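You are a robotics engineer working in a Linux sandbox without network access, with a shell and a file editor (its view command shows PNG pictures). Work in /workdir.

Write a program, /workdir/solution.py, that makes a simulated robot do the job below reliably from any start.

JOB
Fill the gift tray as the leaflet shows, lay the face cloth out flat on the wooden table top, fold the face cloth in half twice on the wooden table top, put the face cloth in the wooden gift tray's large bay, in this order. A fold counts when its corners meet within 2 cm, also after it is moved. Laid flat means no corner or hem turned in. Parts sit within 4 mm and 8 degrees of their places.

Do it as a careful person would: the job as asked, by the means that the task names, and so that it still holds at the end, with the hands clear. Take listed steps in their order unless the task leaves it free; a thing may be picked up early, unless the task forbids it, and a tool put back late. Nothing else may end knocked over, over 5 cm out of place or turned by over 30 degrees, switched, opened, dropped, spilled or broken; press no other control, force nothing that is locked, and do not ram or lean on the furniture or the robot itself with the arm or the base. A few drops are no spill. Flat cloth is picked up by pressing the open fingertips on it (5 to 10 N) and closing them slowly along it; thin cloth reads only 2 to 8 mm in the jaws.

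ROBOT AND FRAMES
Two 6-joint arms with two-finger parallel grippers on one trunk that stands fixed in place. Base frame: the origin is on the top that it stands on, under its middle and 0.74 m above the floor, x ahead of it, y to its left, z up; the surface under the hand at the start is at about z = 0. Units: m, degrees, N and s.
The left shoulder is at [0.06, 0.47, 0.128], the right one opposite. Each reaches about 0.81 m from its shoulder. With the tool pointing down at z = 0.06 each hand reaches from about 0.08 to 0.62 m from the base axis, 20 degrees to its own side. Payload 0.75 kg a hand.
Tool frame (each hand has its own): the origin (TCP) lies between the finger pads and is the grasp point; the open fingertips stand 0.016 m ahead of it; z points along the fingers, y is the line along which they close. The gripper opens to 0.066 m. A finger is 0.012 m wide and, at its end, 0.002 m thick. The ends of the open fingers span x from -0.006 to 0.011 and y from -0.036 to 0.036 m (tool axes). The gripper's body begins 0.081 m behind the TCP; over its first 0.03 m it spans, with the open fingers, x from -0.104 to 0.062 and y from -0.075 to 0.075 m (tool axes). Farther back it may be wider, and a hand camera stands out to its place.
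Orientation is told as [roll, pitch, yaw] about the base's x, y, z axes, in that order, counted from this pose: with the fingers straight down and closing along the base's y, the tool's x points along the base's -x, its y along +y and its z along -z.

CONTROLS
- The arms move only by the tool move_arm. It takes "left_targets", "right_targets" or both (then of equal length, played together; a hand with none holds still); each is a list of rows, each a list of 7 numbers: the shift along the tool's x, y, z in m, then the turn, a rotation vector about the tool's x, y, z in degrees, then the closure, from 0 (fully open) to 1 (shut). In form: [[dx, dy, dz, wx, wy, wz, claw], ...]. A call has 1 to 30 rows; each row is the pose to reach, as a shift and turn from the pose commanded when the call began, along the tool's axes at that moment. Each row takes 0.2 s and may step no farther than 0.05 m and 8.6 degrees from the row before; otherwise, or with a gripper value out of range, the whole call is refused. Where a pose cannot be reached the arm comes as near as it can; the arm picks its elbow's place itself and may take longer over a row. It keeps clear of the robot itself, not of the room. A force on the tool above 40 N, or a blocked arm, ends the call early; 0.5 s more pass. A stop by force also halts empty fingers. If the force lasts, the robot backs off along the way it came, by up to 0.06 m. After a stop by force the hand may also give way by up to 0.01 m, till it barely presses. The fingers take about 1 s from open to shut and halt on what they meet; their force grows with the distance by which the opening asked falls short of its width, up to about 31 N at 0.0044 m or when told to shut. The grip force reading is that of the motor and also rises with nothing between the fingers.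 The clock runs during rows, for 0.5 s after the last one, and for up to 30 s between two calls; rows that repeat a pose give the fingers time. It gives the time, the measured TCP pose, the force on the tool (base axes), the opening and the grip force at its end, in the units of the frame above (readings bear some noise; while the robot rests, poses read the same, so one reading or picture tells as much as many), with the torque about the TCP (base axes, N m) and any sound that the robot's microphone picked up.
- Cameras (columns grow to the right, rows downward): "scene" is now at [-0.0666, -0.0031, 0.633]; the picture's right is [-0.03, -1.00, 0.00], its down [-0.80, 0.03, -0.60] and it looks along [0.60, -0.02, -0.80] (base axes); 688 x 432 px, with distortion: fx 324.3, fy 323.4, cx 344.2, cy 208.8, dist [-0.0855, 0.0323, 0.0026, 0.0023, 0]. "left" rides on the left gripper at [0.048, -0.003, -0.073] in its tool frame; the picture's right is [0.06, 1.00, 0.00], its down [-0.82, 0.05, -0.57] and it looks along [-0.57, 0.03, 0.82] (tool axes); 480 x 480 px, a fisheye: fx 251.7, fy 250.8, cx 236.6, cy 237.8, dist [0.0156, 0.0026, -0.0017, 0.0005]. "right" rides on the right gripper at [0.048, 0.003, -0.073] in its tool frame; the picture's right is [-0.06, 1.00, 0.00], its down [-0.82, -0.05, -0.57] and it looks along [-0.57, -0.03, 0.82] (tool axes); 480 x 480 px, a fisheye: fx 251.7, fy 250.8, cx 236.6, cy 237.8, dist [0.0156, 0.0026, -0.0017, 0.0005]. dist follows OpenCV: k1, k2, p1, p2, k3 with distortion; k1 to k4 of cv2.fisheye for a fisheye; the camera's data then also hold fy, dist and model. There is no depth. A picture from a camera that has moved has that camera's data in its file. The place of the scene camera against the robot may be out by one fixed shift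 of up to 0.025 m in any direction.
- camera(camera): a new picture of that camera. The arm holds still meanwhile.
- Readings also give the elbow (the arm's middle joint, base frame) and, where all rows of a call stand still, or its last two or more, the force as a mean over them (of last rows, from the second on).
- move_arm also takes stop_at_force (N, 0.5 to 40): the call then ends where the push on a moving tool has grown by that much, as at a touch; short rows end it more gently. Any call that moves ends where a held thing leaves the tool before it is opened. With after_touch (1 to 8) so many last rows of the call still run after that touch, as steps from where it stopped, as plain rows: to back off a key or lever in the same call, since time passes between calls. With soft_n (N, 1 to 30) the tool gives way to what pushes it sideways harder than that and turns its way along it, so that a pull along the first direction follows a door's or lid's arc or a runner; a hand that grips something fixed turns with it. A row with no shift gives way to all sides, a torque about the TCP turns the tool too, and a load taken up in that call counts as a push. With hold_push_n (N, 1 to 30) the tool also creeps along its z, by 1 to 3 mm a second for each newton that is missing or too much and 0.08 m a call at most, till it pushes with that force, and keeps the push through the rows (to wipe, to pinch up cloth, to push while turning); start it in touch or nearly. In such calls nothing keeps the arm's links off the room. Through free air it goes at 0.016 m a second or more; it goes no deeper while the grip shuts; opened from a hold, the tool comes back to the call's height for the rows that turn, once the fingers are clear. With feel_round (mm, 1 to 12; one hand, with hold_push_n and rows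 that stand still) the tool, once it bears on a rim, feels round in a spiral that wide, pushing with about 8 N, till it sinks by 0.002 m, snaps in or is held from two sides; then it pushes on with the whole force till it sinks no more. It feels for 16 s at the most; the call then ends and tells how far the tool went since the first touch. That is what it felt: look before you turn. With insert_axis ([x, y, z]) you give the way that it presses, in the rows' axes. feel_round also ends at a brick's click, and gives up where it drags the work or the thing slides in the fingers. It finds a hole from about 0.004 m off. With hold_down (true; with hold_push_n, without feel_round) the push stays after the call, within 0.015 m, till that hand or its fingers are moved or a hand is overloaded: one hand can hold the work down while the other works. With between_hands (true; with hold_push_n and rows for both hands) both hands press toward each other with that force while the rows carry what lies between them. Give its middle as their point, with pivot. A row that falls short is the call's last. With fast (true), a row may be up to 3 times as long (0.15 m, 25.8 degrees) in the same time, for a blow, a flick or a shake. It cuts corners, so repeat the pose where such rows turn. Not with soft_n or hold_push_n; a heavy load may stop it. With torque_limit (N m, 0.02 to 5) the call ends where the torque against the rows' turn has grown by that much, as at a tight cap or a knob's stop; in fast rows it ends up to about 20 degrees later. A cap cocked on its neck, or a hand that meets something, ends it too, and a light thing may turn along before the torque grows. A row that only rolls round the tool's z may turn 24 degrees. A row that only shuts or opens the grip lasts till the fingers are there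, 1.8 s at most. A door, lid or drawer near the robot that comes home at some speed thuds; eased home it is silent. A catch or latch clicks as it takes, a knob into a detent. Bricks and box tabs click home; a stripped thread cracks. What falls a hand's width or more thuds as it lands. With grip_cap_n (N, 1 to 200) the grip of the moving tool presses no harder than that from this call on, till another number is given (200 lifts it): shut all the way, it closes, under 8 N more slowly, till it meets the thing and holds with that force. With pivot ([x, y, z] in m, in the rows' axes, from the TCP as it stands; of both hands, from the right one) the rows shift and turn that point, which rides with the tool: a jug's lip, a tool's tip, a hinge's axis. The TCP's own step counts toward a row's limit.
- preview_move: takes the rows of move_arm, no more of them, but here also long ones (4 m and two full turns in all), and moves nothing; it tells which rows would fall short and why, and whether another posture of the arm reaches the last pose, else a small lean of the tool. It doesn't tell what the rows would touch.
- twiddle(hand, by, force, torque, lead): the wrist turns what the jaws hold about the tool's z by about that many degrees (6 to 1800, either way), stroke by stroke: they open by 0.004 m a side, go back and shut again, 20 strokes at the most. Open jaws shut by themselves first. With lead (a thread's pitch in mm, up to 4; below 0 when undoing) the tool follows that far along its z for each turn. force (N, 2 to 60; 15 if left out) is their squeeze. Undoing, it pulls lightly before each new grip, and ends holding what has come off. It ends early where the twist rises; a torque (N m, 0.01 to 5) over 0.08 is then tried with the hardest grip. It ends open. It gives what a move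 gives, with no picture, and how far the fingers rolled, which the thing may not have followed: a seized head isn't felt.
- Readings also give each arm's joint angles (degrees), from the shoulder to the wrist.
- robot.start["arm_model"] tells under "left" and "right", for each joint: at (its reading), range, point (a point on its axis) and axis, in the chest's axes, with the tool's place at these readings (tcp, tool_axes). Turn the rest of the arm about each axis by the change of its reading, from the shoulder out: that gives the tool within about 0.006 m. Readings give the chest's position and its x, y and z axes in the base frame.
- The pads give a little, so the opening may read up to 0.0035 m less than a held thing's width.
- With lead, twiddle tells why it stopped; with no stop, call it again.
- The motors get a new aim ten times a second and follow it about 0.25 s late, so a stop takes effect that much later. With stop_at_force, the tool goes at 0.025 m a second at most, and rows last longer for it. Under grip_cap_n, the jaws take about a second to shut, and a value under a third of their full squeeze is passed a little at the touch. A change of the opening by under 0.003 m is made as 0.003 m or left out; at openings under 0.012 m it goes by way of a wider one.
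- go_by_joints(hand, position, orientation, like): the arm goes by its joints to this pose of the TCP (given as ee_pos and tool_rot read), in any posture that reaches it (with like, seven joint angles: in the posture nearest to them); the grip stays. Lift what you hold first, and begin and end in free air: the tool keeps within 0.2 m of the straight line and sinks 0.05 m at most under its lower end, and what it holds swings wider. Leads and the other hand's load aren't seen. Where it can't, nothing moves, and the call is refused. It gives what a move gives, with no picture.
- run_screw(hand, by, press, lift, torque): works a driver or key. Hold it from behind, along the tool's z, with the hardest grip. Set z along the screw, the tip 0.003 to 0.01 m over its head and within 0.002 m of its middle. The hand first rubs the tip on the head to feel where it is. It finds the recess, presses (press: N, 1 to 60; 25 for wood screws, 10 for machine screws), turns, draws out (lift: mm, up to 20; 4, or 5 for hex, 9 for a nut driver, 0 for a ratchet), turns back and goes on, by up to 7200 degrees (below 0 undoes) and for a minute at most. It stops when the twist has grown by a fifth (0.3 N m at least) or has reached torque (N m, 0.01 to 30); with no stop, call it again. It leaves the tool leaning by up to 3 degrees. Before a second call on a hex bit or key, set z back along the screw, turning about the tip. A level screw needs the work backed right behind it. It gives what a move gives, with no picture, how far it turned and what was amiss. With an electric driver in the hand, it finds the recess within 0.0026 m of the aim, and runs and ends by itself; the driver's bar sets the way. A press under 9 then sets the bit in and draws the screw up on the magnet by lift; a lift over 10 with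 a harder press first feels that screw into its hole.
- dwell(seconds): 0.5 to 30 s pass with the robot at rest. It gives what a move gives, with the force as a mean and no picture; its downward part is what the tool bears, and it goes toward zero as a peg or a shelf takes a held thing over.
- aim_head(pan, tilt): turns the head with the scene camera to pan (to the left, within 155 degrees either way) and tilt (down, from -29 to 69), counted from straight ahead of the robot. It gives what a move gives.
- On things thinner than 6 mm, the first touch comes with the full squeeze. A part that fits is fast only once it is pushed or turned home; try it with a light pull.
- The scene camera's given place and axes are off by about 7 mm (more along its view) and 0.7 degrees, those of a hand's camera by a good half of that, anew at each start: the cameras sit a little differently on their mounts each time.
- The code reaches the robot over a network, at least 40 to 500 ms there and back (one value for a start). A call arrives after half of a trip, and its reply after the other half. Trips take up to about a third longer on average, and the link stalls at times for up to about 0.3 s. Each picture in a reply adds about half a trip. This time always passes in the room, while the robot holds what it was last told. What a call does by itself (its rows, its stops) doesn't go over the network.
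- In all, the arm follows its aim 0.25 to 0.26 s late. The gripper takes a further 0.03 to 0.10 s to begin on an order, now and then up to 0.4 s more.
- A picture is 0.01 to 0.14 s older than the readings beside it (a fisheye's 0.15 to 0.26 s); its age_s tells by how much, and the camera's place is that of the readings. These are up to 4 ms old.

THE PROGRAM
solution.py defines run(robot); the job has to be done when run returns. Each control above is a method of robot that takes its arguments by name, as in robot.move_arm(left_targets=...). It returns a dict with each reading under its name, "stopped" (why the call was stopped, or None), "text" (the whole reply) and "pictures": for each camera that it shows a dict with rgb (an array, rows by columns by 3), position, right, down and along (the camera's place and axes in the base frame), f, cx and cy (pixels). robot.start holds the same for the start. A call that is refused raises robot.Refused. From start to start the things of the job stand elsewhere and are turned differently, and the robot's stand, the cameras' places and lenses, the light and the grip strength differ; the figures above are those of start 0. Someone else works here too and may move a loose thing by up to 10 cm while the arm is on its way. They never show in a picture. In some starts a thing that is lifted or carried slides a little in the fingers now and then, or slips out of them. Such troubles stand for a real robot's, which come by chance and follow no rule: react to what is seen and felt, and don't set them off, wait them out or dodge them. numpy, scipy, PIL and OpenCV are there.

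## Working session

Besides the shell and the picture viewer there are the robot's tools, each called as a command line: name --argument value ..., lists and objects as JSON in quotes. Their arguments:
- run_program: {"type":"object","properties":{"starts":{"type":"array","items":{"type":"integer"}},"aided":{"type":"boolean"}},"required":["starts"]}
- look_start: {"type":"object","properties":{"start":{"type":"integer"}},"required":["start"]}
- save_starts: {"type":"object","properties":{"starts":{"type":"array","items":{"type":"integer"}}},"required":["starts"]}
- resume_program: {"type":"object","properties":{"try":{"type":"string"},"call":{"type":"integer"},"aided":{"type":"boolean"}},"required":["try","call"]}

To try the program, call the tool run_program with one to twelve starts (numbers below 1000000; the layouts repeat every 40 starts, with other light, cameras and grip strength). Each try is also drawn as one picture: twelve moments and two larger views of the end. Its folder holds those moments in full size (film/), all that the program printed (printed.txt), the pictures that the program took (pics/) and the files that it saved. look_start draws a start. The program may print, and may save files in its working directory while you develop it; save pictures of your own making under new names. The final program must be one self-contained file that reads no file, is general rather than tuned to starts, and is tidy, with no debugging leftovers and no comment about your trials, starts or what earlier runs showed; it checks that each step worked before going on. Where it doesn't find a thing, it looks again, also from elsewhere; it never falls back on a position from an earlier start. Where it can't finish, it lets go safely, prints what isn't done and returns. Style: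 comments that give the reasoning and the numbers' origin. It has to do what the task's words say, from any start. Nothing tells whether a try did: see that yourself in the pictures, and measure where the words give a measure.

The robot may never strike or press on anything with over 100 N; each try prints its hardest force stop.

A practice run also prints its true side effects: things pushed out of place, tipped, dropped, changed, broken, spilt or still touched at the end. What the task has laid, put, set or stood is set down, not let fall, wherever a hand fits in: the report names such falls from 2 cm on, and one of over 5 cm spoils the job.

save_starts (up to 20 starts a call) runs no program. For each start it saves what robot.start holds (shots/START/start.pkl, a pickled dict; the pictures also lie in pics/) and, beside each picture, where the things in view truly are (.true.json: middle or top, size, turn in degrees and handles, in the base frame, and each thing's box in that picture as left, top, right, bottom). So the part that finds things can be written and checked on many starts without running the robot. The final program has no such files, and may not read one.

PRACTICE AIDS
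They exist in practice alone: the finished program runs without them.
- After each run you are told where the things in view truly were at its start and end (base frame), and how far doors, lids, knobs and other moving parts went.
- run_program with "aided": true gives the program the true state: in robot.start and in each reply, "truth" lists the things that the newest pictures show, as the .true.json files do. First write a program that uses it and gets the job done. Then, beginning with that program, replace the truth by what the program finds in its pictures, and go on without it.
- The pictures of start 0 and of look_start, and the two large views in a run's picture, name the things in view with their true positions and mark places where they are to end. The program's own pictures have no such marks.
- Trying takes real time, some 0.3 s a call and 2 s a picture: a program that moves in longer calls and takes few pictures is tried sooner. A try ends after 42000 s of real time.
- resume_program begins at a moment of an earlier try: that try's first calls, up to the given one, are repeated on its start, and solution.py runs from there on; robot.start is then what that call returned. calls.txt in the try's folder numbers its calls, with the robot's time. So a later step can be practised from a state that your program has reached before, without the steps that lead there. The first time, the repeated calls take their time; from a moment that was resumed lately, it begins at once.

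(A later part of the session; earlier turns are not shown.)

```bash
cd /workdir && cat src/f_parts.py
```

```text
from e_cal import *
# ----------------------------------------------------------------------------
# Filling the tray, in the leaflet's order: the dish into the oblong pocket, the
# soap onto the dish, the tin into the round pocket, all with their tops up.
# ----------------------------------------------------------------------------
LEAN = 15           # the hand leans back from the leaflet, which stands right behind the parts
GRIP_DEPTH = 0.012  # fingertips below a part's top: they stay clear of the rim that it goes into
GRIP_FORCE = 14     # some twenty times a part's weight, and gentle on the soap
CARRY_HEIGHT = 0.055    # of a part's foot: just over the tray's walls and the other parts
TURN_HEIGHT = 0.115     # of the TCP, for a part held any way up to pass over the filled tray
PAST_MIDDLE = 0.007     # a fallen part is held by its middle; fingertips that stop short would squeeze the tin out
OFF_MIDDLE = 0.018      # so far along a part it may be gripped, where a neighbour leaves no room at its middle
FREE_SPOTS = vec([0.26, 0.03], [0.26, -0.02], [0.34, 0.08])     # on the bare table, where a part can be turned
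HAND_BODY = Model([Solid(rectangle(-0.104, 0.062, -0.075, 0.075), -0.111, -0.081, BLACK)], 0.01)    # tool frame


class Part:
    def __init__(self, name, model, size, areas, spot, seat, rim):
        self.name, self.model, self.skin, self.size = name, model, SKINS[model], vec(*size)
        self.width, _, self.height = size
        self.areas = areas                          # of its colour patch, m2
        self.spot, self.seat, self.rim = spot, seat, rim    # its place in the tray; heights of floor and rim there
        self.round = model is TIN
        self.pose = self.last_touched = None        # None while not known


class Filler:
    def __init__(self, body, tray):
        self.body, self.arm, self.tray = body, body.left, tray
        self.dish, self.soap, self.tin = self.parts = [
            Part('soap dish', DISH, (0.0555, 0.085, 0.032), (0.001, 0.014), OBLONG_POCKET, FLOOR, INSERT_TOP),
            Part('soap', SOAP, (0.043, 0.071, 0.026), (0.0004, 0.008), OBLONG_POCKET, FLOOR + SLATS, FLOOR + 0.032),
            Part('tin', TIN, (0.046, 0.046, 0.034), (0.0003, 0.003), ROUND_POCKET, FLOOR, INSERT_TOP)]
        self.farthest = tray[0, 3] + 0.1    # x of the farthest thing seen: the leaflet stands right behind that
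        self.wall = np.inf                  # y of the table's left edge

    # ---- seeing ----

    def others(self, part=None):
        return [(TRAY, self.tray)] + [(p.model, p.pose) for p in self.parts if p is not part and p.pose is not None]

    def move_tray(self, T):
        for part in [p for p in self.parts if self.in_place(p)]:
            part.pose = T @ np.linalg.inv(self.tray) @ part.pose
        self.tray = T

    def track_tray(self, view, extra):
        """Brings the tray's pose up to date, as this very camera sees it."""
        rest = self.others()[1:] + extra
        T, share, count = fit_pose(view, TRAY, self.tray, rest, 0.003, 0.4, 1, (6, 4, 2, 2))
        log('   tray %.2f %d' % (share, count), mmdeg(offset(T, self.tray)))  #dbg
        if share < 0.4 or count < 40:
            self.seek_tray(view, extra) or self.seek_tray(self.body.look())
            return False
        self.move_tray(T)
        return True

    def seek_tray(self, view, extra=()):
        """Finds the tray where it was or, if someone has moved it, anywhere in the picture."""
        def on_table(T, rest):
            return fit_pose(view, TRAY, levelled(T), rest, (0.005, 0.005, 0.0005), 0.1, 1, (6, 4, 2, 2))

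        T, share, _ = on_table(self.tray, self.others()[1:] + list(extra))
        log('   seek tray %.2f' % share, mmdeg(offset(T, self.tray)))  #dbg
        if share < 0.4:
            T = find_tray(view, extra)
            if T is None:
                return False
            T = on_table(T, list(extra))[0]
            log('NOTE tray moved', mmdeg(offset(T, self.tray)))  #dbg
        self.move_tray(T)
        return True

    def place_of(self, part, near):
        """The part's pose in its place, turned as little as may be from the pose `near`."""
        base = self.tray @ pose(at(part.spot, part.seat))
        if part is self.soap and self.in_place(self.dish):
            seen = np.linalg.inv(self.tray) @ self.dish.pose
            base = self.tray @ flat_pose(seen[:2, 3], part.seat, yaw_of(seen))
        spin = yaw_of(np.linalg.inv(base) @ near)
        return base @ pose(np.zeros(3), turn(UP * (spin if part.round else 180 * round(spin / 180))))

    def in_place(self, part):
        """Seated, with a margin to the 4 mm and 8 degrees that are allowed."""
        if part.pose is None:
            return False
        d = offset(part.pose, self.place_of(part, part.pose))
        return np.linalg.norm(d[:2]) < 0.0032 and abs(d[2]) < 0.0025 and np.linalg.norm(d[3:]) < 5

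    def find(self, view, part, extra=()):
        T, share = search(view, part.model, part.areas, [0] if part.round else range(0, 180, 15),
                          self.others(part) + list(extra), z=0.006, tilt=6, rise=0.008, where=self.is_near)
        log('find', part.name, '%.2f' % share, None if T is None else mm(T[:3, 3]))  #dbg
        if share < 0.45 or not -0.015 < T[2, 3] < 0.055:
            return None
        self.farthest = max(self.farthest, T[0, 3])
        return T

    def is_near(self, xy):
        """Whether that is on the table before the arm; what seems to lie beyond is a picture on the leaflet."""
        return xy[0] > 0.13 and xy[1] < self.wall and np.linalg.norm(xy - self.arm.shoulder[:2]) < 0.58

    def survey(self):
        """Looks with the head for the tray and for the upright parts that are not yet in it.  Gives that view."""
        park(self.body, self.arm)
        view = self.body.look()
        self.seek_tray(view)
        for table in blobs(view, view.mask(is_wood), 0, 0.3, 9)[:1]:
            self.wall = table[np.abs(table[:, 0] - self.tray[0, 3]) < 0.15, 1].max()
        log('wall %.3f' % self.wall)  #dbg
        for part in [p for p in self.parts if not self.in_place(p)]:
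            part.pose = None
            part.pose = self.find(view, part)
        return view

    def locate(self, part):
        """Finds a lost part in any attitude.  The hand looks from three sides at each patch of its
        colours that the head shows, beginning near where it was touched last, and at that spot too."""
        head = self.survey()
        part.pose = None
        last = self.tray[:2, 3] if part.last_touched is None else part.last_touched
        own = cv2.resize(part.skin.evidence(head, self.others())[..., :-1].max(-1), head.rgb.shape[1::-1])
        spots = [patch.mean(0) for patch in blobs(head, (own > 0.2).astype(np.uint8), 0.035, 0.0002, 0.014)]
        log('locate', part.name, mm(last), [mm(xy) for xy in filter(self.is_near, spots)])  #dbg
        for xy in sorted(filter(self.is_near, spots), key=lambda xy: np.linalg.norm(xy - last))[:4] + [last]:
            views, scenes = [head], [self.others()]
            for yaw in heading(xy - self.arm.shoulder[:2]) + vec(-110, 0, 110):
                # The hand's body stands out by up to 0.13 m: that keeps it off the trunk and the wall.
                station = np.clip(xy - 0.06 * toward(yaw), (0.19, -1), (self.farthest, self.wall - 0.14))
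                if self.arm.reaches(pose(at(station, TURN_HEIGHT), down(yaw))):
                    self.travel(pose(at(station, TURN_HEIGHT), down(yaw)), TURN_HEIGHT, opening=FULL_OPENING)
                    views.append(self.body.look(self.arm))
                    scenes.append(self.others() + self.arm.fingers(views[-1].tool))
            T, agreement = part.skin.locate(views, scenes, at(xy, 0.035))
            note_located(self, part, views, T, agreement)  #dbg
            if agreement > 0.35 and len(views) > 2 and apply(T, part.skin.middle)[2] > 0.008:
                part.pose = T
                return
        raise Trouble('the %s was not found' % part.name)

    def follow(self, view, part, guess, reach):
        """Fits the part near where it should be.  None if it isn't there."""
        rest = self.others(part) + self.arm.fingers(view.tool)
        spin = 0.01 if part.round else 4
        best = fit_pose(view, part.model, guess, rest, 0.004, 4, spin)
        if best[1] < 0.6:
            spins = [0] if part.round else [0, -12, 12]
            start = match(view, part.model, [guess @ pose(np.zeros(3), turn(UP * a)) for a in spins], rest, reach)[0]
            best = max(best, fit_pose(view, part.model, start, rest, 0.008, 8, 2 * spin, (14, 10, 6, 4, 2, 2)),
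                       key=lambda result: result[1])
        log('   see', part.name, '%.2f %d' % best[1:], mmdeg(offset(best[0], guess)), 'tilt %.1f' % tilt_of(best[0])); keep(view, [(part.model, best[0])] + rest, part.name, (0, 1))  #dbg
        return best[0] if best[1] > 0.45 and best[2] > 20 else None

    # ---- picking ----

    def clearance(self, tool, opening, part):
        """Least gap between the hand and what is around: things, the table, the wall and the leaflet."""
        points = apply(tool, np.vstack([finger_model(opening, -0.025, 0.016).points, HAND_BODY.points]))
        gaps = [s.gaps(apply(np.linalg.inv(T), points)) for model, T in self.others(part) for s in model.solids]
        x, y, z = points.T
        return np.min(gaps + [z, self.wall - y, max(self.farthest, tool[0, 3]) + 0.09 - x])

    def choose_grip(self, part, opening):
        """The tool's pose in the part's frame: across its width, where the fingers have room."""
        outward = heading(part.pose[:3, 3] - self.arm.shoulder)
        grips = []
        spins, shifts = (range(0, 360, 15), [0]) if part.round else ((90, 270), (0, OFF_MIDDLE, -OFF_MIDDLE))
        for spin, shift, lean in itertools.product(spins, shifts, (LEAN, 25, 5)):
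            grip = tips_at((0, shift), part.height - GRIP_DEPTH, down(spin, lean, spin))
            tool = part.pose @ grip
            if all(self.arm.reaches(pose(UP * z) @ tool) for z in (0, 0.08)):
                awkward = (abs(wrap(heading(-tool[:2, 0]) - outward / 2)) + 4 * abs(lean - LEAN) + 100 * (shift != 0)
                           + 0.2 * np.linalg.norm(offset(tool, self.arm.aim)[3:]))
                grips.append((min(self.clearance(tool, opening, part), 0.006) - 0.00004 * awkward, grip))
        if not grips:
            raise Trouble('the %s is out of reach' % part.name)
        return max(grips, key=lambda g: g[0])[1]

    def travel(self, T, height, **options):
        """Up to `height` (of the TCP), across, and down to T."""
        here = self.arm.aim
        return self.body.go(self.arm, pose(UP * max(0, height - here[2, 3])) @ here,
                            pose(UP * max(0, height - T[2, 3])) @ T, T, **options)

    def pick(self, part):
        """Takes the part.  Gives its pose in the tool frame, or None if it wasn't there to be taken."""
        body, arm = self.body, self.arm
        opening = min(part.width + 0.012, FULL_OPENING)
        # Look from 6 cm above, then with the fingertips just over its top, till it lies between them.
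        rise = 0.065
        for _ in range(6):
            if rise > 0.05:
                grip = self.choose_grip(part, opening)
                self.travel(pose(UP * rise) @ part.pose @ grip, 0.10, opening=opening)
            else:
                body.go(arm, pose(rise * part.pose[:3, 2]) @ part.pose @ grip)
                body.settle([arm])
            view = body.look(arm)
            before, part.pose = part.pose, self.follow(view, part, part.pose, 30)
            if part.pose is None:
                part.pose, rise = self.find(view, part, arm.fingers(view.tool)), 0.065
                if part.pose is None:
                    return None
                continue
            d = offset(part.pose @ grip, before @ grip)
            if rise < 0.05 and np.linalg.norm(d[:3]) < 0.003 and np.linalg.norm(d[3:]) < 5:
                break
            if np.linalg.norm(d[:3]) < 0.02:
                grip, rise = self.choose_grip(part, opening) if rise > 0.05 else grip, GRIP_DEPTH + 0.012
        else:
            return None
        return self.grasp(part, part.pose @ grip, part.width)

    def grasp(self, part, tool, width):
        """Comes down round the part and shuts the jaws.  Gives its pose in the tool frame, or None."""
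        body, arm = self.body, self.arm
        for force in (8, 10):       # the joints' friction can pass for a touch, but hardly twice
            stopped = body.go(arm, tool, step=0.005, stop_at_force=force)
            if not stopped or np.linalg.norm(offset(arm.pose, tool)[:3]) < 0.004:
                body.grip([arm], 0, grip_cap_n=GRIP_FORCE)
                break
        if not self.holds(width):
            self.let_go(width)
            return None
        held, part.pose = np.linalg.inv(arm.pose) @ part.pose, None
        held[1, 3] -= apply(held, part.skin.middle)[1]      # the jaws have centred it
        return held

    def holds(self, width):
        return abs(self.arm.width - width + 0.001) < 0.004      # the pads give, so it reads a little less

    def let_go(self, width):
        self.body.grip([self.arm], max(width + 0.011, self.arm.width))
        self.body.go(self.arm, pose(UP * 0.05) @ self.arm.pose, step=0.012)

    # ---- placing ----

    def see_held(self, part, held):
        """The held part and the tray in one picture, so that the camera's own errors drop out."""
        if not self.holds(part.width):
            return None
        view = self.body.look(self.arm)
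        T = self.follow(view, part, view.tool @ held, 40)
        if T is not None:
            held = np.linalg.inv(view.tool) @ T
        self.tray_seen = self.track_tray(view, [(part.model, view.tool @ held)] + self.arm.fingers(view.tool))
        return held

    def lower(self, seat):
        """Down to the touch.  The joints' friction scatters the hand by more than the clearance,
        so a part that the rim holds up is stirred about under a light push till it slips in."""
        body, arm = self.body, self.arm
        body.go(arm, seat, step=0.0025, stop_at_force=5, touching=True)
        for angle in (0, 90):
            if arm.pose[2, 3] > seat[2, 3] + 0.0045:
                aside = 0.0035 * at(toward(yaw_of(self.tray) + 90 + angle), 0)
                body.go(arm, *[pose(k * aside + 0.001 * UP) @ seat for k in (1, -1, 0)], step=0.002, touching=True)

    def put(self, part, held):
        """Sets the held part into its place and lets go.  Gives its pose then, or None if it got lost."""
        body, arm = self.body, self.arm
        # It is turned so that the hand ends up facing ahead, as near as the part's symmetry allows.
        ahead = pose(np.zeros(3), down(0, LEAN)) @ held
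        bias = np.zeros(3)

        def tool_at(z):
            return pose(bias + UP * (z - part.seat)) @ self.place_of(part, ahead) @ np.linalg.inv(held)

        z = over = CARRY_HEIGHT + 0.01 * (part is not self.dish)
        hover = part.rim + 0.003
        self.travel(tool_at(over), tool_at(over)[2, 3], step=0.025)
        for _ in range(16):
            held = self.see_held(part, held)
            if held is None:
                return None
            d = offset(arm.pose @ held, self.place_of(part, arm.pose @ held))
            log('put', part.name, mmdeg(d), mm(bias))  #dbg
            if z < hover:
                highest = apply(arm.pose @ held, part.model.solids[0].low)[:, 2].max() - self.tray[2, 3]
                if np.linalg.norm(d[:2]) < 0.005 and highest < part.rim - 0.002:
                    break
                # Caught on the rim, it tips toward the side where there is room.
                tipped = at((arm.pose @ held)[:2, 2] - self.tray[:2, 2], 0)
                bias = np.clip(bias + np.clip(tipped / 0.04, -1, 1) * 0.001, -0.003, 0.003)
            if z == hover and self.tray_seen and np.linalg.norm((d[:3] - bias)[:2]) < 0.0015 and np.linalg.norm(d[3:]) < 2:
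                z = part.seat - 0.002       # aimed a little low, to make sure of the touch
                self.lower(tool_at(z))
            else:
                z = hover if self.tray_seen else over
                body.go(arm, tool_at(z), step=0.012)
                body.settle([arm], 0.001, 5)
        else:
            body.go(arm, pose(-UP * 0.06) @ arm.aim, step=0.004, stop_at_force=5, touching=True)
        part.pose = arm.pose @ held
        self.let_go(part.width)
        view = body.look(arm)
        self.track_tray(view, arm.fingers(view.tool))
        return self.follow(view, part, part.pose, 30)

    # ---- setting a fallen part upright ----

    def ways_to_turn(self, part):
        """Grips on the part, each with its best way down.  Gives a cost, counted in turns that are left to
        do, the tool's pose, the width in the jaws, and the tool's lean and the part's height at the end."""
        for spin in range(0, 360, 15) if part.round else (0, 180):
            x, y, z, middle = (part.pose @ pose(UP * part.height / 2, turn(UP * spin)))[:3].T
            # Which way may be up, how tall the part stands then, and how many turns that is from upright.
            stands = list(zip((z, y, -y, -z, x, -x), part.size[[2, 1, 1, 2, 0, 0]], (0, 1, 1, 2, 2, 2)))
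            jaws = [(way, width) for way, width in ((x, part.width), (z, part.height), (-z, part.height)) if abs(way[2]) < 0.72]
            shifts = [0 * y] + [OFF_MIDDLE * y, -OFF_MIDDLE * y, 0.012 * UP] * (not part.round)
            for (closing, width), shift, lean in itertools.product(jaws, shifts, (0, -20, 20, -40, 50)):
                fingers = turn(-lean * closing) @ unit(closing * closing[2] - UP)
                R = np.column_stack([np.cross(closing, fingers), closing, fingers])
                ends = [(left, heading(-up @ R[:, ::-2]), tall) for up, tall, left in stands if abs(up @ closing) < 0.5]
                # Beyond these leans the hand's body would meet the table.
                left, end_lean, tall = min(end for end in ends if -42 < end[1] < 52)
                yield (left + 1.5 * shift.any() + abs(closing[2]) + 0.003 * (abs(lean) + abs(end_lean)),
                       pose(middle + shift + PAST_MIDDLE * fingers, R) @ pose(-FINGERTIP), width, end_lean, tall)

    def plan_turn(self, part):
        """The tool's pose and the jaws' width for the grip, and its pose for setting the part down on
        a free spot, that bring it nearest to upright."""
        def cost(tool, width):      # a millimetre too little room weighs as much as another turn
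            if not all(self.arm.reaches(pose(UP * z) @ tool) for z in (0, TURN_HEIGHT - tool[2, 3])):
                return np.inf
            room = self.clearance(tool, min(width + 0.016, FULL_OPENING), part)
            return 1000 * max(0.003 - room, 0) + 40 * max(0.012 - room, 0) + 0.001 * abs(self.arm.joints(tool)[5])

        def free_radius(xy):        # a leaning hand needs 0.17 m
            return min(0.17, *[np.linalg.norm(apply(T, model.points)[:, :2] - xy, axis=1).min() for model, T in self.others(part)])

        _, tool, width, lean, tall = min(self.ways_to_turn(part), key=lambda way: way[0] + cost(*way[1:3]))
        if np.isinf(cost(tool, width)):
            raise Trouble('the %s is out of reach' % part.name)
        # Leaning along the arm would straighten the wrist, so the part's width is laid along the arm.
        xy = max(FREE_SPOTS, key=free_radius)
        yaws = heading(xy - self.arm.shoulder[:2]) + vec(90, -90, 90 * (width == part.width))
        middle = apply(np.linalg.inv(tool) @ part.pose, UP * part.height / 2)
        ends = [pose(at(xy, tall / 2), down(yaw, lean, yaw)) @ pose(-middle) for yaw in yaws]
        log('plan turn', part.name, 'cost %.2f+%.2f' % (_, cost(tool, width)), 'tilt %.0f' % tilt_of(part.pose), 'tool tilt %.0f' % (180 - tilt_of(tool)), 'w', width, 'end lean %.0f' % lean, xy)  #dbg
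        return tool, width, min(ends, key=lambda end: cost(end, width))

    def turn_up(self, part):
        """Takes a part that leans or has fallen over, turns it by up to a right angle and sets it down."""
        body, arm = self.body, self.arm

        def go_over(T, rise, **options):      # on the way between two leans the fingers point down
            high = [pose(at(P[:2, 3], TURN_HEIGHT), P[:3, :3]) for P in (arm.aim, T)]
            plumb = [pose(P[:3, 3], down(heading(P[:2, 1]) - 90)) for P in high]
            if body.go(arm, high[0], *plumb, high[1], pose(UP * rise) @ T, step=0.025, **options):
                raise Trouble('the %s could not be turned' % part.name)
            body.settle([arm], 0.0015, 4)

        tool, width, end = self.plan_turn(part)
        top = apply(part.pose, part.model.points)[:, 2].max()
        go_over(tool, top + 0.02 - tips_of(tool)[2], opening=width + 0.016)
        if self.grasp(part, tool, width) is not None:
            note_part(self, part, 'grasped')  #dbg
            go_over(end, 0.012)
            for force in (6, 7):
                if tips_of(arm.pose)[2] > tips_of(end)[2] + 0.003:
                    body.go(arm, pose(-UP * 0.002) @ end, step=0.003, stop_at_force=force, touching=True)
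            note_part(self, part, 'down')  #dbg
            self.let_go(width + 0.005)
        part.pose = None
        go_over(pose(at(tips_of(arm.pose), TURN_HEIGHT), down(heading(arm.aim[:2, 1]) - 90)), 0)

    # ---- the whole ----

    def inspect(self):
        """A look from the hand into the tray, to see whether its parts are still in place.  Gives that view."""
        x, y = self.tray[:2, 3]
        self.travel(pose((x - 0.02, y, 0.19), down(0)), 0.19)
        view = self.body.look(self.arm)
        if not any(self.track_tray(view, self.arm.fingers(view.tool)) for _ in range(2)):
            raise Trouble('the gift tray was not found')
        for part in (self.tin, self.soap, self.dish):
            if self.in_place(part) and not (part is self.dish and self.in_place(self.soap)):    # the soap hides the dish
                seen = self.follow(view, part, part.pose, 10)
                log('INSPECT', part.name, None if seen is None else mmdeg(offset(seen, self.place_of(part, seen))))  #dbg
                # From up here it is seen to some 2 mm and 3 degrees only.
                if seen is None or np.linalg.norm(offset(seen, part.pose) / np.repeat((0.004, 7), 3)) > 1:
                    part.pose = seen
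        return view

    def handle(self, part):
        """Brings a part whose pose is known one step on: upright, or else into its place."""
        placed = None
        try:
            if tilt_of(part.pose) > 20:
                self.turn_up(part)
            else:
                held = self.pick(part)
                placed = None if held is None else self.put(part, held)
                log('RESULT', part.name, None if placed is None else mmdeg(offset(placed, self.place_of(part, placed))))  #dbg
        finally:
            part.pose, part.last_touched = placed, tips_of(self.arm.pose)[:2]

    def advance(self):
        """Takes the next step that the first missing part needs.  True once none is missing."""
        for part in [p for p in self.parts if not self.in_place(p)][:1]:
            if part.pose is None:
                self.locate(part)
            self.handle(part)
            if all(map(self.in_place, self.parts)):
                self.inspect()
        return all(map(self.in_place, self.parts))

    def fill(self):
        if not self.body.persist(self.advance, 16):     # without any trouble it takes three steps
            raise Trouble('not in its place: the ' + ', the '.join(p.name for p in self.parts if not self.in_place(p)))
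```

```bash
cd /workdir && cat src/d_arm.py src/i_run.py
```

```text
from c_things import *
# ----------------------------------------------------------------------------
# The arms.  All planning is done in true poses; an Arm turns them into commands,
# allowing for its joints' zero errors, their sag and their friction.
# ----------------------------------------------------------------------------
UPPER_ARM, FOREARM, HAND = vec(0.06, 0, 0.30), 0.30, 0.20       # links, from robot.start["arm_model"]
# The joints' ranges, narrowed so that neither the elbow (straight at 11) nor the wrist (at 0) gets stretched.
JOINT_LOW, JOINT_HIGH = vec(-170, -100, 24, -170, 15, -170), vec(170, 68, 172, 170, 122, 170)
WRIST_TO_TOOL = vec([0, 0, 1], [0, 1, 0], [-1, 0, 0])
FRICTION = vec(0.15, 0.5, 0.35, 0.25, 0.25, 0.2)    # degrees that each joint trails its aim, rather less than more
FULL_OPENING = 0.066
FINGERTIP = vec(0.003, 0, 0.016)                    # middle of the fingers' ends, tool frame
TOUCH, SLIP = 'touch', 'slip'       # the stops of a move that are to be expected


class Trouble(Exception):
    """A step can't go on as planned."""


def claw_for(opening):
    return float(np.clip(1 - opening / FULL_OPENING, 0, 1))


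def tips_at(xy, z, R):
    """The tool's pose that puts the middle of the fingertips there."""
    return pose(at(xy, z), R) @ pose(-FINGERTIP)


def tips_of(T):
    return apply(T, FINGERTIP)


def forward(shoulder, q):
    R = turn([0, 0, q[0]]) @ turn([0, q[1], 0])
    p = shoulder + R @ UPPER_ARM
    R = R @ turn([0, q[2] - 90, 0])
    p = p + FOREARM * R[:, 0]
    R = R @ Rotation.from_euler('XYX', q[3:], degrees=True).as_matrix()
    return pose(p + HAND * R[:, 0], R @ WRIST_TO_TOOL)


def inverse(shoulder, T):
    """Joint angles (elbow up) for a tool pose; beyond reach the arm comes out stretched."""
    w = T[:3, 3] - HAND * T[:3, 2] - shoulder
    upper, d = np.linalg.norm(UPPER_ARM), np.linalg.norm(w)
    rise = np.degrees(np.arcsin(w[2] / d))
    a, b = (np.degrees(np.arccos(np.clip((u * u + d * d - v * v) / (2 * u * d), -1, 1)))
            for u, v in ((upper, FOREARM), (FOREARM, upper)))
    q0, q1 = heading(w), heading(UPPER_ARM[::2]) - rise - a
    q2 = 90 - q1 + b - rise
    M = (turn([0, 0, q0]) @ turn([0, q1 + q2 - 90, 0])).T @ T[:3, :3] @ WRIST_TO_TOOL.T
    wrist = np.arctan2(M[1, 0], -M[2, 0]), np.arccos(np.clip(M[0, 0], -1, 1)), np.arctan2(M[0, 1], M[0, 2])
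    return np.r_[q0, q1, q2, np.degrees(wrist)]


class Arm:
    def __init__(self, side, start):
        self.side = side
        self.shoulder = vec(0.06, 0.47 if side == 'left' else -0.47, 0.128)
        self.zero_errors, self.shift = np.zeros(6), np.zeros(3)     # found by calibrate()
        self.sag = np.zeros(6)                                      # learnt from every free move
        self.update(start)
        self.command, self.claw = self.read, claw_for(self.width)
        self.aim = self.pose
        self.told_mount = np.linalg.inv(self.read) @ View(start['pictures'][side]).told
        self.mount = self.told_mount

    def update(self, reply):
        self.read = pose(reply[self.side + '_ee_pos'], tool_axes(reply[self.side + '_tool_rot']))
        self.width, self.angles = reply[self.side + '_grip_width'], reply[self.side + '_joint angles']

    def true(self, read):
        return pose(self.shift) @ forward(self.shoulder, inverse(self.shoulder, read) + self.zero_errors)

    @property
    def pose(self):
        return self.true(self.read)

    def joints(self, T):
        """What the joints read when the tool is truly at T."""
        return inverse(self.shoulder, pose(-self.shift) @ T) - self.zero_errors

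    def reaches(self, T):
        q = self.joints(T)
        return bool(np.all((q > JOINT_LOW) & (q < JOINT_HIGH)))

    def way(self, T0, T):
        """The shift and turn from T0 to T; the long way round if the wrist's stop bars the short one."""
        d = offset(T, T0)
        if abs((self.joints(T) - self.joints(T0))[5] - d[3:] @ T0[:3, 2]) > 180:
            d[3:] -= 360 * unit(d[3:])
        return d

    def commands(self, poses):
        """Commands that lead each joint by its friction, in the direction that it has to go."""
        q = inverse(self.shoulder, self.read)
        lead = np.clip(inverse(self.shoulder, self.command) - q - self.sag, -FRICTION, FRICTION)
        out = []
        for T in poses:
            if not self.reaches(T) and self.reaches(self.aim):      # it may start out at full stretch
                raise Trouble('the %s hand cannot reach %s' % (self.side, T[:3, 3].round(2)))
            q, before = self.joints(T), q
            lead = np.clip(lead + 4 * (q - before), -FRICTION, FRICTION)
            out.append(forward(self.shoulder, q + self.sag + lead))
        return out

    def learn_sag(self):
        """What a joint at rest in free air trails by beyond its friction is sag."""
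        trail = inverse(self.shoulder, self.command) - inverse(self.shoulder, self.read)
        self.sag = np.clip(np.clip(self.sag, trail - FRICTION, trail + FRICTION), -3, 3)

    def fingers(self, tool=None):
        """The fingers as part of a scene: first their tips, then the rest."""
        tool = self.pose if tool is None else tool
        return [(finger_model(self.width, *span), tool) for span in ((-0.025, 0.016), (-0.06, -0.025))]


class Body:
    """The robot: both arms, their moves and the cameras."""

    def __init__(self, robot):
        self.robot = robot
        self.left, self.right = self.arms = Arm('left', robot.start), Arm('right', robot.start)
        self.scene_pose = None
        self.at_rest = True

    def call(self, control, **arguments):
        """Runs a control and takes in its readings.  Gives TOUCH or SLIP if it was stopped by one."""
        reply = getattr(self.robot, control)(**arguments)
        self.at_rest = control == 'dwell'
        why = reply.get('stopped') or 'out of reach' * ('out of reach' in reply['text'])
        for arm in self.arms:
            arm.update(reply)
        if not why or 'as was asked' in why:
            return TOUCH if why else None
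        log('  STOP', why[:120])  #dbg
        for arm in self.arms:       # any other stop ends the commands where the tools are
            arm.command, arm.aim = arm.read, arm.pose
        if 'left the' not in why:
            raise Trouble('an arm is held up')
        return SLIP

    def move(self, goals, step=0.04, rows=1, touching=False, **options):
        """Runs the arms through their waypoints together.  Gives why the move was stopped, or None.

        goals: {arm: [(pose or None, opening or None), ...]}, None keeping what is.
        """
        paths = {arm: [(arm.aim, arm.claw)] for arm in goals}
        for waypoints in zip(*goals.values()):
            legs = []
            for (arm, path), (T, opening) in zip(paths.items(), waypoints):
                T0, claw0 = path[-1]
                legs.append((path, T0, claw0, np.zeros(6) if T is None else arm.way(T0, T),
                             0 if opening is None else claw_for(opening) - claw0))
            # Rows may be 0.05 m and 8.6 degrees; the margin is for the friction lead.
            n = int(np.ceil(max([rows] + [max(np.linalg.norm(d[:3]) / step, np.linalg.norm(d[3:]) / 6.5) - 1e-6
                                          for _, _, _, d, _ in legs])))
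            for path, T0, claw0, d, closing in legs:
                path += [(nudged(T0, d * k / n), claw0 + closing * k / n) for k in range(1, n + 1)]
        plans = {arm: list(zip(arm.commands([T for T, _ in path[1:]]), path[1:])) for arm, path in paths.items()}
        for first in range(0, len(next(iter(plans.values()))), 30):
            stopped = self.play({arm: plan[first:first + 30] for arm, plan in plans.items()}, options)
            if stopped:
                return stopped
        if not touching:
            for arm in goals:
                arm.learn_sag()
        return None

    def play(self, plans, options):
        """One call of move_arm.  Rows count from the commanded pose, so that is kept track of."""
        targets = {}
        for arm, plan in plans.items():
            steps = [(np.linalg.inv(arm.command) @ command, claw) for command, (_, claw) in plan]
            targets[arm.side + '_targets'] = [
                np.r_[D[:3, 3], rotvec_of(D[:3, :3]), np.clip(claw, 0, 1)].tolist() for D, claw in steps]
            arm.claw = steps[-1][1]
        stopped = self.call('move_arm', **targets, **options)
        for arm, plan in plans.items():
            if not stopped:
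                arm.command, (arm.aim, _) = plan[-1]
            elif stopped == TOUCH:
                # A touch leaves the command on its way, level with where the tool has got to.
                way = [arm.command] + [command for command, _ in plan]
                way = [nudged(a, offset(b, a) * u) for a, b in zip(way, way[1:]) for u in np.linspace(0, 1, 5)]
                arm.command = min(way, key=lambda T: np.linalg.norm(T[:3, 3] - arm.read[:3, 3]))
                arm.aim = arm.pose
            log('   %s %s aim %s err %s w %.4f %s' % (arm.side[0], len(plan), mm(arm.aim[:3, 3]), mmdeg(offset(arm.pose, plan[-1][1][0])), arm.width, (stopped or '')[:150]))  #dbg
        return stopped

    def go(self, arm, *poses, opening=None, **options):
        return self.move({arm: [(T, opening) for T in poses]}, **options)

    def settle(self, arms, within=0.001, tries=8):
        """Repeats the aims till friction has let the tools get there."""
        for _ in range(tries):
            gaps = {arm: offset(arm.pose, arm.aim) for arm in arms}
            off = [arm for arm, d in gaps.items() if np.linalg.norm(d[:3]) > within or np.linalg.norm(d[3:]) > 0.8]
            if any(np.linalg.norm(gaps[arm][:3]) > 0.02 for arm in off):
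                raise Trouble('an arm is held up')      # pushing on would only press harder
            if not off or self.move({arm: [(None, None)] for arm in off}):
                return

    def grip(self, arms, opening, rows=1, **options):
        """Moves the fingers alone, so that a tool in touch keeps its push."""
        targets = {}
        for arm in arms:
            claws = np.linspace(arm.claw, arm.claw if opening is None else claw_for(opening), rows + 1)[1:]
            arm.claw = claws[-1]
            targets[arm.side + '_targets'] = [[0] * 6 + [float(claw)] for claw in claws]
        return self.call('move_arm', **targets, **options)

    def rejoin(self, arm, T):
        """A short free move by joints.  Unlike rows it names its end outright, so it settles the
        commanded pose, which stops and pressing leave uncertain by a centimetre.  False if refused."""
        [command] = arm.commands([T])
        angles = Rotation.from_matrix(command[:3, :3] @ FINGERS_DOWN).as_euler('xyz', degrees=True)
        try:
            stopped = self.call('go_by_joints', hand=arm.side, position=command[:3, 3].tolist(),
                                orientation=angles.tolist(), like=arm.angles)
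        except self.robot.Refused:      # as when the hands are close together
            return False
        if not stopped:
            arm.command, arm.aim = command, T
        log('   %s rejoin aim %s err %s w %.4f %s' % (arm.side[0], mm(T[:3, 3]), mmdeg(offset(arm.pose, T)), arm.width, (stopped or '')[:150]))  #dbg
        return True

    def lift(self, arms, height):
        """Takes the hands up out of a touch, which has shifted their commands by an unknown height."""
        arms = [arm for arm in arms if not self.rejoin(arm, pose(UP * height) @ arm.pose)]
        if arms and not self.move({arm: [(pose(UP * (height + 0.01)) @ arm.pose, None)] for arm in arms}, touching=True):
            for arm in arms:
                shift = pose(UP * (arm.pose - arm.aim)[2, 3])
                arm.command, arm.aim = shift @ arm.command, shift @ arm.aim

    def set_free(self):
        """After any trouble: sets down whatever the hands still hold, right below, and takes them clear."""
        shut = [arm for arm in self.arms if arm.claw > 0.99]
        holding = [arm for arm in shut if arm.width > 0.002]
        for _ in range(3 if holding else 0):    # the joints' friction can pass for a touch, but not thrice
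            if not self.move({arm: [(pose(UP * min(0, 0.016 - tips_of(arm.pose)[2])) @ arm.pose, None)]
                              for arm in holding}, 0.005, touching=True, stop_at_force=6):
                break
        if shut:
            self.grip(shut, min(max(arm.width for arm in shut) + 0.03, FULL_OPENING))
        self.lift([arm for arm in self.arms if tips_of(arm.pose)[2] < 0.07], 0.06)
        self.lift([arm for arm in self.arms if np.linalg.norm(offset(arm.pose, arm.aim)[:3]) > 0.01], 0.01)

    def persist(self, step, tries):
        """Repeats a step till it tells that the work is done.  After trouble it lets go safely and goes on."""
        troubled = False
        for _ in range(tries):
            try:
                if troubled:
                    self.set_free()
                troubled = False
                if step():
                    return True
            except (Trouble, self.robot.Refused) as trouble:
                print('Trying again, since', trouble)
                log('TROUBLE', trouble)  #dbg
                troubled = True
        return False

    def look(self, arm=None):
        """A balanced picture, from a hand or else the head, with its camera's true pose."""
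        if not self.at_rest and arm:        # a hand's picture is up to 0.26 s old
            self.call('dwell', seconds=0.5)
        name = arm.side if arm else 'scene'
        view = View(self.robot.camera(camera=name)['pictures'][name])
        if arm:
            view.read = view.told @ np.linalg.inv(arm.told_mount)
            view.tool = arm.true(view.read)
            view.T = view.tool @ arm.mount
        elif self.scene_pose is not None:
            view.T = self.scene_pose
        return balance(view)
from h_cloth import *
# ----------------------------------------------------------------------------
# The job
# ----------------------------------------------------------------------------
def run(robot):
    body = Body(robot)
    to_do = ['fill the gift tray', 'spread the face cloth, fold it twice and put it in the large bay']
    try:
        filler = Filler(body, calibrate(body))
        checkpoint('cal', body, filler.tray)  #dbg
        filler.survey()
        filler.fill()
        checkpoint('filled', body, filler)  #dbg
        to_do = to_do[1:]
        Folder(body, filler).fold_and_stow()
        to_do = ['put a part back that has left its place in the gift tray']
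        filler.fill()       # moves nothing if the last look into the tray has found all in place
        print('The gift tray is filled, with the folded face cloth in its large bay.')
    except (Trouble, robot.Refused) as trouble:
        print('Not done: %s.  Reason: %s.' % ('; '.join(to_do), trouble))
        log('GAVE UP', trouble)  #dbg
    try:
        body.set_free()
        park(body, *body.arms)
    except (Trouble, robot.Refused) as trouble:
        print('The hands could not be taken clear: %s.' % trouble)
    body.look(); rel('end'); final_parts()  #dbg
```

```bash
cd /workdir && sed -n '/^class Skin/,$p' src/b_fit.py; cat src/c_things.py
```

```text
class Skin:
    """A block's surface as points 5 mm apart, each with the colour test that it should pass.

    Matching these to several pictures is coarser than fitting edges, but needs no first guess
    of the attitude, so it finds a thing that has tumbled.  Points count from the block's middle.
    """

    def __init__(self, solid, tests, is_second=lambda x, y, z: x != x, shiny=False):
        self.middle = (solid.low.mean(0) + solid.high.mean(0)) / 2
        grid = 0.005 * (np.mgrid[-10:10, -10:10, -10:10].reshape(3, -1).T + 0.5)
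        heights = (grid + self.middle) @ solid.normals.T - solid.levels
        shell = np.abs(heights.max(1)) < 0.0025
        self.normals = solid.normals[heights.argmax(1)][shell]
        self.points = grid[shell] - heights.max(1)[shell, None] * self.normals
        self.tests, self.kinds, self.shiny = tests, is_second(*self.points.T).astype(int), shiny

    def evidence(self, view, scene):
        """Half-size maps: for each test +1 where it passes, -1 where it fails and 0 where that tells
        nothing (in the dark, or on a known thing of that colour); last the range to the known scene."""
        pixels = np.mgrid[:view.rgb.shape[1]:2, :view.rgb.shape[0]:2].T
        colours, ranges = render(view, scene, pixels.reshape(-1, 2))
        lit = view.shows(pixels) & (view.rgb[::2, ::2].max(-1) > 45)
        layers = []
        for test in self.tests:
            known = test(*tints(colours)).reshape(lit.shape).astype(np.uint8)
            layer = np.where(view.mask(test)[::2, ::2], 1.0 - cv2.dilate(known, np.ones((3, 3))), -1.0 * lit)
            layers.append(cv2.GaussianBlur(layer, (0, 0), 0.7))
        return np.dstack(layers + [np.minimum(ranges, 9).reshape(lit.shape)]).astype(np.float32)

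    def score(self, views, maps, places, turns):
        """For each pose, the sum of the evidence over the points that show, and the sum's upper limit."""
        R = turns.as_matrix().transpose(0, 2, 1)
        points, normals = self.points @ R + places[:, None], self.normals @ R
        total, limit = 0, 1e-9
        for view, image in zip(views, maps):
            sight = points - view.T[:3, 3]
            distance = np.linalg.norm(sight, axis=-1)
            facing = -np.sum(sight * normals, -1) / distance
            seen = view.sample(view.project(points) / 2, image)
            weight = np.maximum(facing, 0) * (distance < seen[..., -1] + 0.003) * (distance.mean() / distance) ** 2
            if self.shiny:      # bare metal looks grey only where it mirrors the room, not the table
                weight *= (self.kinds > 0) | (sight[..., 2] / distance + 2 * facing * normals[..., 2] > 0.15)
            total += np.sum(weight * seen[:, np.arange(len(self.kinds)), self.kinds], 1)
            limit += weight.sum(1)
        return total, limit

    def locate(self, views, scenes, around):
        """The best pose with its middle within some 4 cm of `around`, and how well it agrees (-1 to 1).

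        Of many random poses the better ones climb on, each by the best of twelve shrinking random steps.
        """
        maps = [self.evidence(view, scene) for view, scene in zip(views, scenes)]
        random = np.random.RandomState(0)
        places = around + random.uniform(-1, 1, (3000, 3)) * (0.035, 0.035, 0.025)
        turns = Rotation.from_quat(random.normal(size=(3000, 4)))
        for k, count in enumerate(np.geomspace(80, 4, 28).astype(int)):
            total, limit = self.score(views, maps, places, turns)
            best = total.reshape(-1, 12).argmax(1) + np.arange(0, len(total), 12)
            best = np.repeat(best[np.argsort(-total[best])[:count]], 12)
            step = random.normal(0, 0.89 ** k, (len(best), 6))
            step[::12] = 0
            places, turns = places[best] + 0.008 * step[:, :3], Rotation.from_rotvec(0.35 * step[:, 3:]) * turns[best]
        T = pose(places[0], turns[0].as_matrix())
        flipped = T @ pose(np.zeros(3), turn([180, 0, 0]))
        T = max(T, flipped, key=lambda T: sum(self.print_shown(*pair, T) for pair in zip(views, scenes)))
        return T @ pose(-self.middle), total[best[0]] / max(limit[best[0]], 0.3 * len(self.points))

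    def print_shown(self, view, scene, T):
        """How well a close view shows the middle of the top face; negative if that is plain.

        Print or slats make the brightness vary by a tenth or more within 3 mm, a plain face by a fiftieth.
        """
        patch = 0.001 * np.mgrid[-12:13, -9:10].T
        points = apply(T, np.insert(patch, 2, self.points[:, 2].max(), -1))
        pixels, sight = view.project(points), points.mean((0, 1)) - view.T[:3, 3]
        clear = np.mean(render(view, scene, pixels.reshape(-1, 2))[1] > np.linalg.norm(sight))
        light = np.log(view.sample(pixels)[..., 1] + HAZE)
        contrast = np.std(cv2.GaussianBlur(light, (0, 0), 0.6) - cv2.GaussianBlur(light, (0, 0), 3))
        if view.fisheye and -unit(sight) @ T[:3, 2] > 0.15: log('    print %.3f facing %.2f clear %.2f' % (contrast, -unit(sight) @ T[:3, 2], clear))  #dbg
        return view.fisheye * max(-unit(sight) @ T[:3, 2] - 0.15, 0) * clear ** 4 * np.clip(contrast / 0.035 - 1, -1, 1)
from b_fit import *
# ----------------------------------------------------------------------------
# The things of the job.  Sizes and colours (under balanced light) are those of
# the articles themselves, measured in close pictures.
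# ----------------------------------------------------------------------------
PALE_WOOD, FELT_PINK = (205, 168, 112), (160, 88, 104)
BROWN, SOAP_PINK, PAPER = (128, 80, 50), (215, 135, 158), (210, 202, 195)
GREEN, SILVER, BLACK = (82, 122, 66), (175, 170, 165), (36, 33, 30)
MIRROR = (0, 0, 0)              # the tin's side shows its surroundings: no colour can be expected


def is_pink(red, blue, light):
    return (red > 0.33) & (blue > -0.08) & (blue < red - 0.1) & (light > 60)


def is_rose(red, blue, light):      # the soap, also where a sheen makes it pale
    return (red > 0.2) & (blue > -0.12) & (blue < red - 0.05) & (light > 80)


def is_band(red, blue, light):      # the soap's paper band with its red print
    return is_rose(red, blue, light) | (red < 0.2) & (blue > -0.27) & (blue < red + 0.06) & (light > 80)


def is_brown(red, blue, light):     # redder than the table, or as pale with sheen but less yellow
    return (red > np.clip(0.02 - 0.85 * blue, 0.22, 0.37)) & (blue < -0.2) & (light > 40) & (light < 170)


def is_wood(red, blue, light):
    return (red > 0.1) & (red < 0.4) & (blue < -0.22) & (light > 75)


def is_green(red, blue, light):
    return (red < -0.1) & (blue < -0.12) & (light > 50)


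def is_olive(red, blue, light):     # the green label, also when only the table's glow lights it
    return (red < 0.07) & (blue < -0.22) & (light > 35)


def is_grey(red, blue, light):
    return (red > -0.07) & (red < 0.13) & (blue > -0.2) & (blue < red + 0.08) & (light > 85)


def is_purple(red, blue, light):
    return (blue > 0.18) & (red > 0.03) & (blue > red + 0.04) & (light > 35)


# Tray frame: origin on the table under its middle, x along it toward the insert,
# y from the round pocket toward the oblong one.
FLOOR, INSERT_TOP, WALL_TOP = 0.006, 0.016, 0.036
OBLONG_POCKET, ROUND_POCKET, LARGE_BAY = (0.100, 0.0363), (0.100, -0.056), (-0.047, 0.0)
BAY_SIZE = 0.194, 0.198
TRAY = Model([
    Solid(centred(0.300, 0.210), 0, WALL_TOP, PALE_WOOD,
          holes=[Solid(centred(0.288, 0.198), FLOOR, WALL_TOP, PALE_WOOD)]),
    Solid(rectangle(0.050, 0.056, -0.099, 0.099), FLOOR, 0.020, PALE_WOOD),
    Solid(rectangle(0.056, 0.144, -0.099, 0.099), FLOOR, INSERT_TOP, FELT_PINK,
          holes=[Solid(centred(0.058, 0.088, *OBLONG_POCKET), FLOOR, INSERT_TOP, FELT_PINK),
                 Solid(circle(0.024, *ROUND_POCKET), FLOOR, INSERT_TOP, FELT_PINK)]),
], spacing=0.004, own=is_pink, pivot=(0.100, 0, INSERT_TOP), radius=0.125)

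# Part frames: origin under the middle, z out of the printed (or open) top, x across the width.
SLATS = 0.025                   # height of the dish's slats, on which the soap lies
DISH = Model([Solid(centred(0.0555, 0.085), 0.0047, 0.032, BROWN,
                    holes=[Solid(centred(0.046, 0.074), SLATS, 0.032, BROWN)])],
             own=is_brown, pivot=(0, 0, 0.028), radius=0.062)
SOAP = Model([Solid(centred(0.0426, 0.0705), 0, 0.0256, SOAP_PINK),
              Solid(centred(0.043, 0.0287), 0, 0.0258, PAPER)], own=is_rose, pivot=(0, 0, 0.022), radius=0.054)
TIN = Model([Solid(circle(0.0225), 0, 0.0336, MIRROR), Solid(circle(0.0235), 0.0336, 0.0338, SILVER),
             Solid(circle(0.0201), 0.0338, 0.034, GREEN)], own=is_green, pivot=(0, 0, 0.034), radius=0.036)
SKINS = {DISH: Skin(DISH.solids[0], [is_brown]),
         SOAP: Skin(SOAP.solids[0], [is_rose, is_band], lambda x, y, z: np.abs(y) < 0.0143),
         TIN: Skin(TIN.solids[0], [is_grey, is_olive], lambda x, y, z: (z > 0.0165) & (np.hypot(x, y) < 0.02), True)}


def finger_model(width, z0, z1):
    """Both fingers between two depths in the tool frame.  They are wedges that meet at the tips."""
    def section(z, side):
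        back = (0.016 - z) / 0.041
        ys = side * (width / 2 + vec(0.004 * back, 0.0017 + 0.0173 * back))
        return rectangle(-0.0019 - 0.0146 * back, 0.008 + 0.0083 * back, ys.min(), ys.max())

    return Model([Solid(section(z0, side), z0, z1, BLACK, top=section(z1, side)) for side in (1, -1)], 0.002)


def search(view, model, areas, yaws, rest, z=0.0, tilt=0.3, rise=0.001, where=lambda xy: True):
    """Tries the model on each patch of its colour.  Gives the best pose and its share of edges met."""
    best = (None, 0.0, 0)
    patches = blobs(view, view.mask(model.own), z + model.pivot[2], *areas)
    for middle in list(filter(where, [vec(*cv2.minAreaRect(outline)[0]) for outline in patches]))[:6]:
        poses = [flat_pose(middle, z + model.pivot[2], yaw) @ pose(-model.pivot) for yaw in yaws]
        size = model.radius * view.focal[0] / np.linalg.norm(at(middle, z) - view.T[:3, 3])
        for T in match(view, model, poses, rest, 0.6 * size)[:2]:
            result = fit_pose(view, model, T, rest, (0.01, 0.01, rise), tilt, 8,
                              [r for r in (16, 10, 6) if r < size / 4] + [4, 3, 2])
            if result[1] * min(result[2], 40) > best[1] * min(best[2], 40):
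                best = result
    return best[:2]
```

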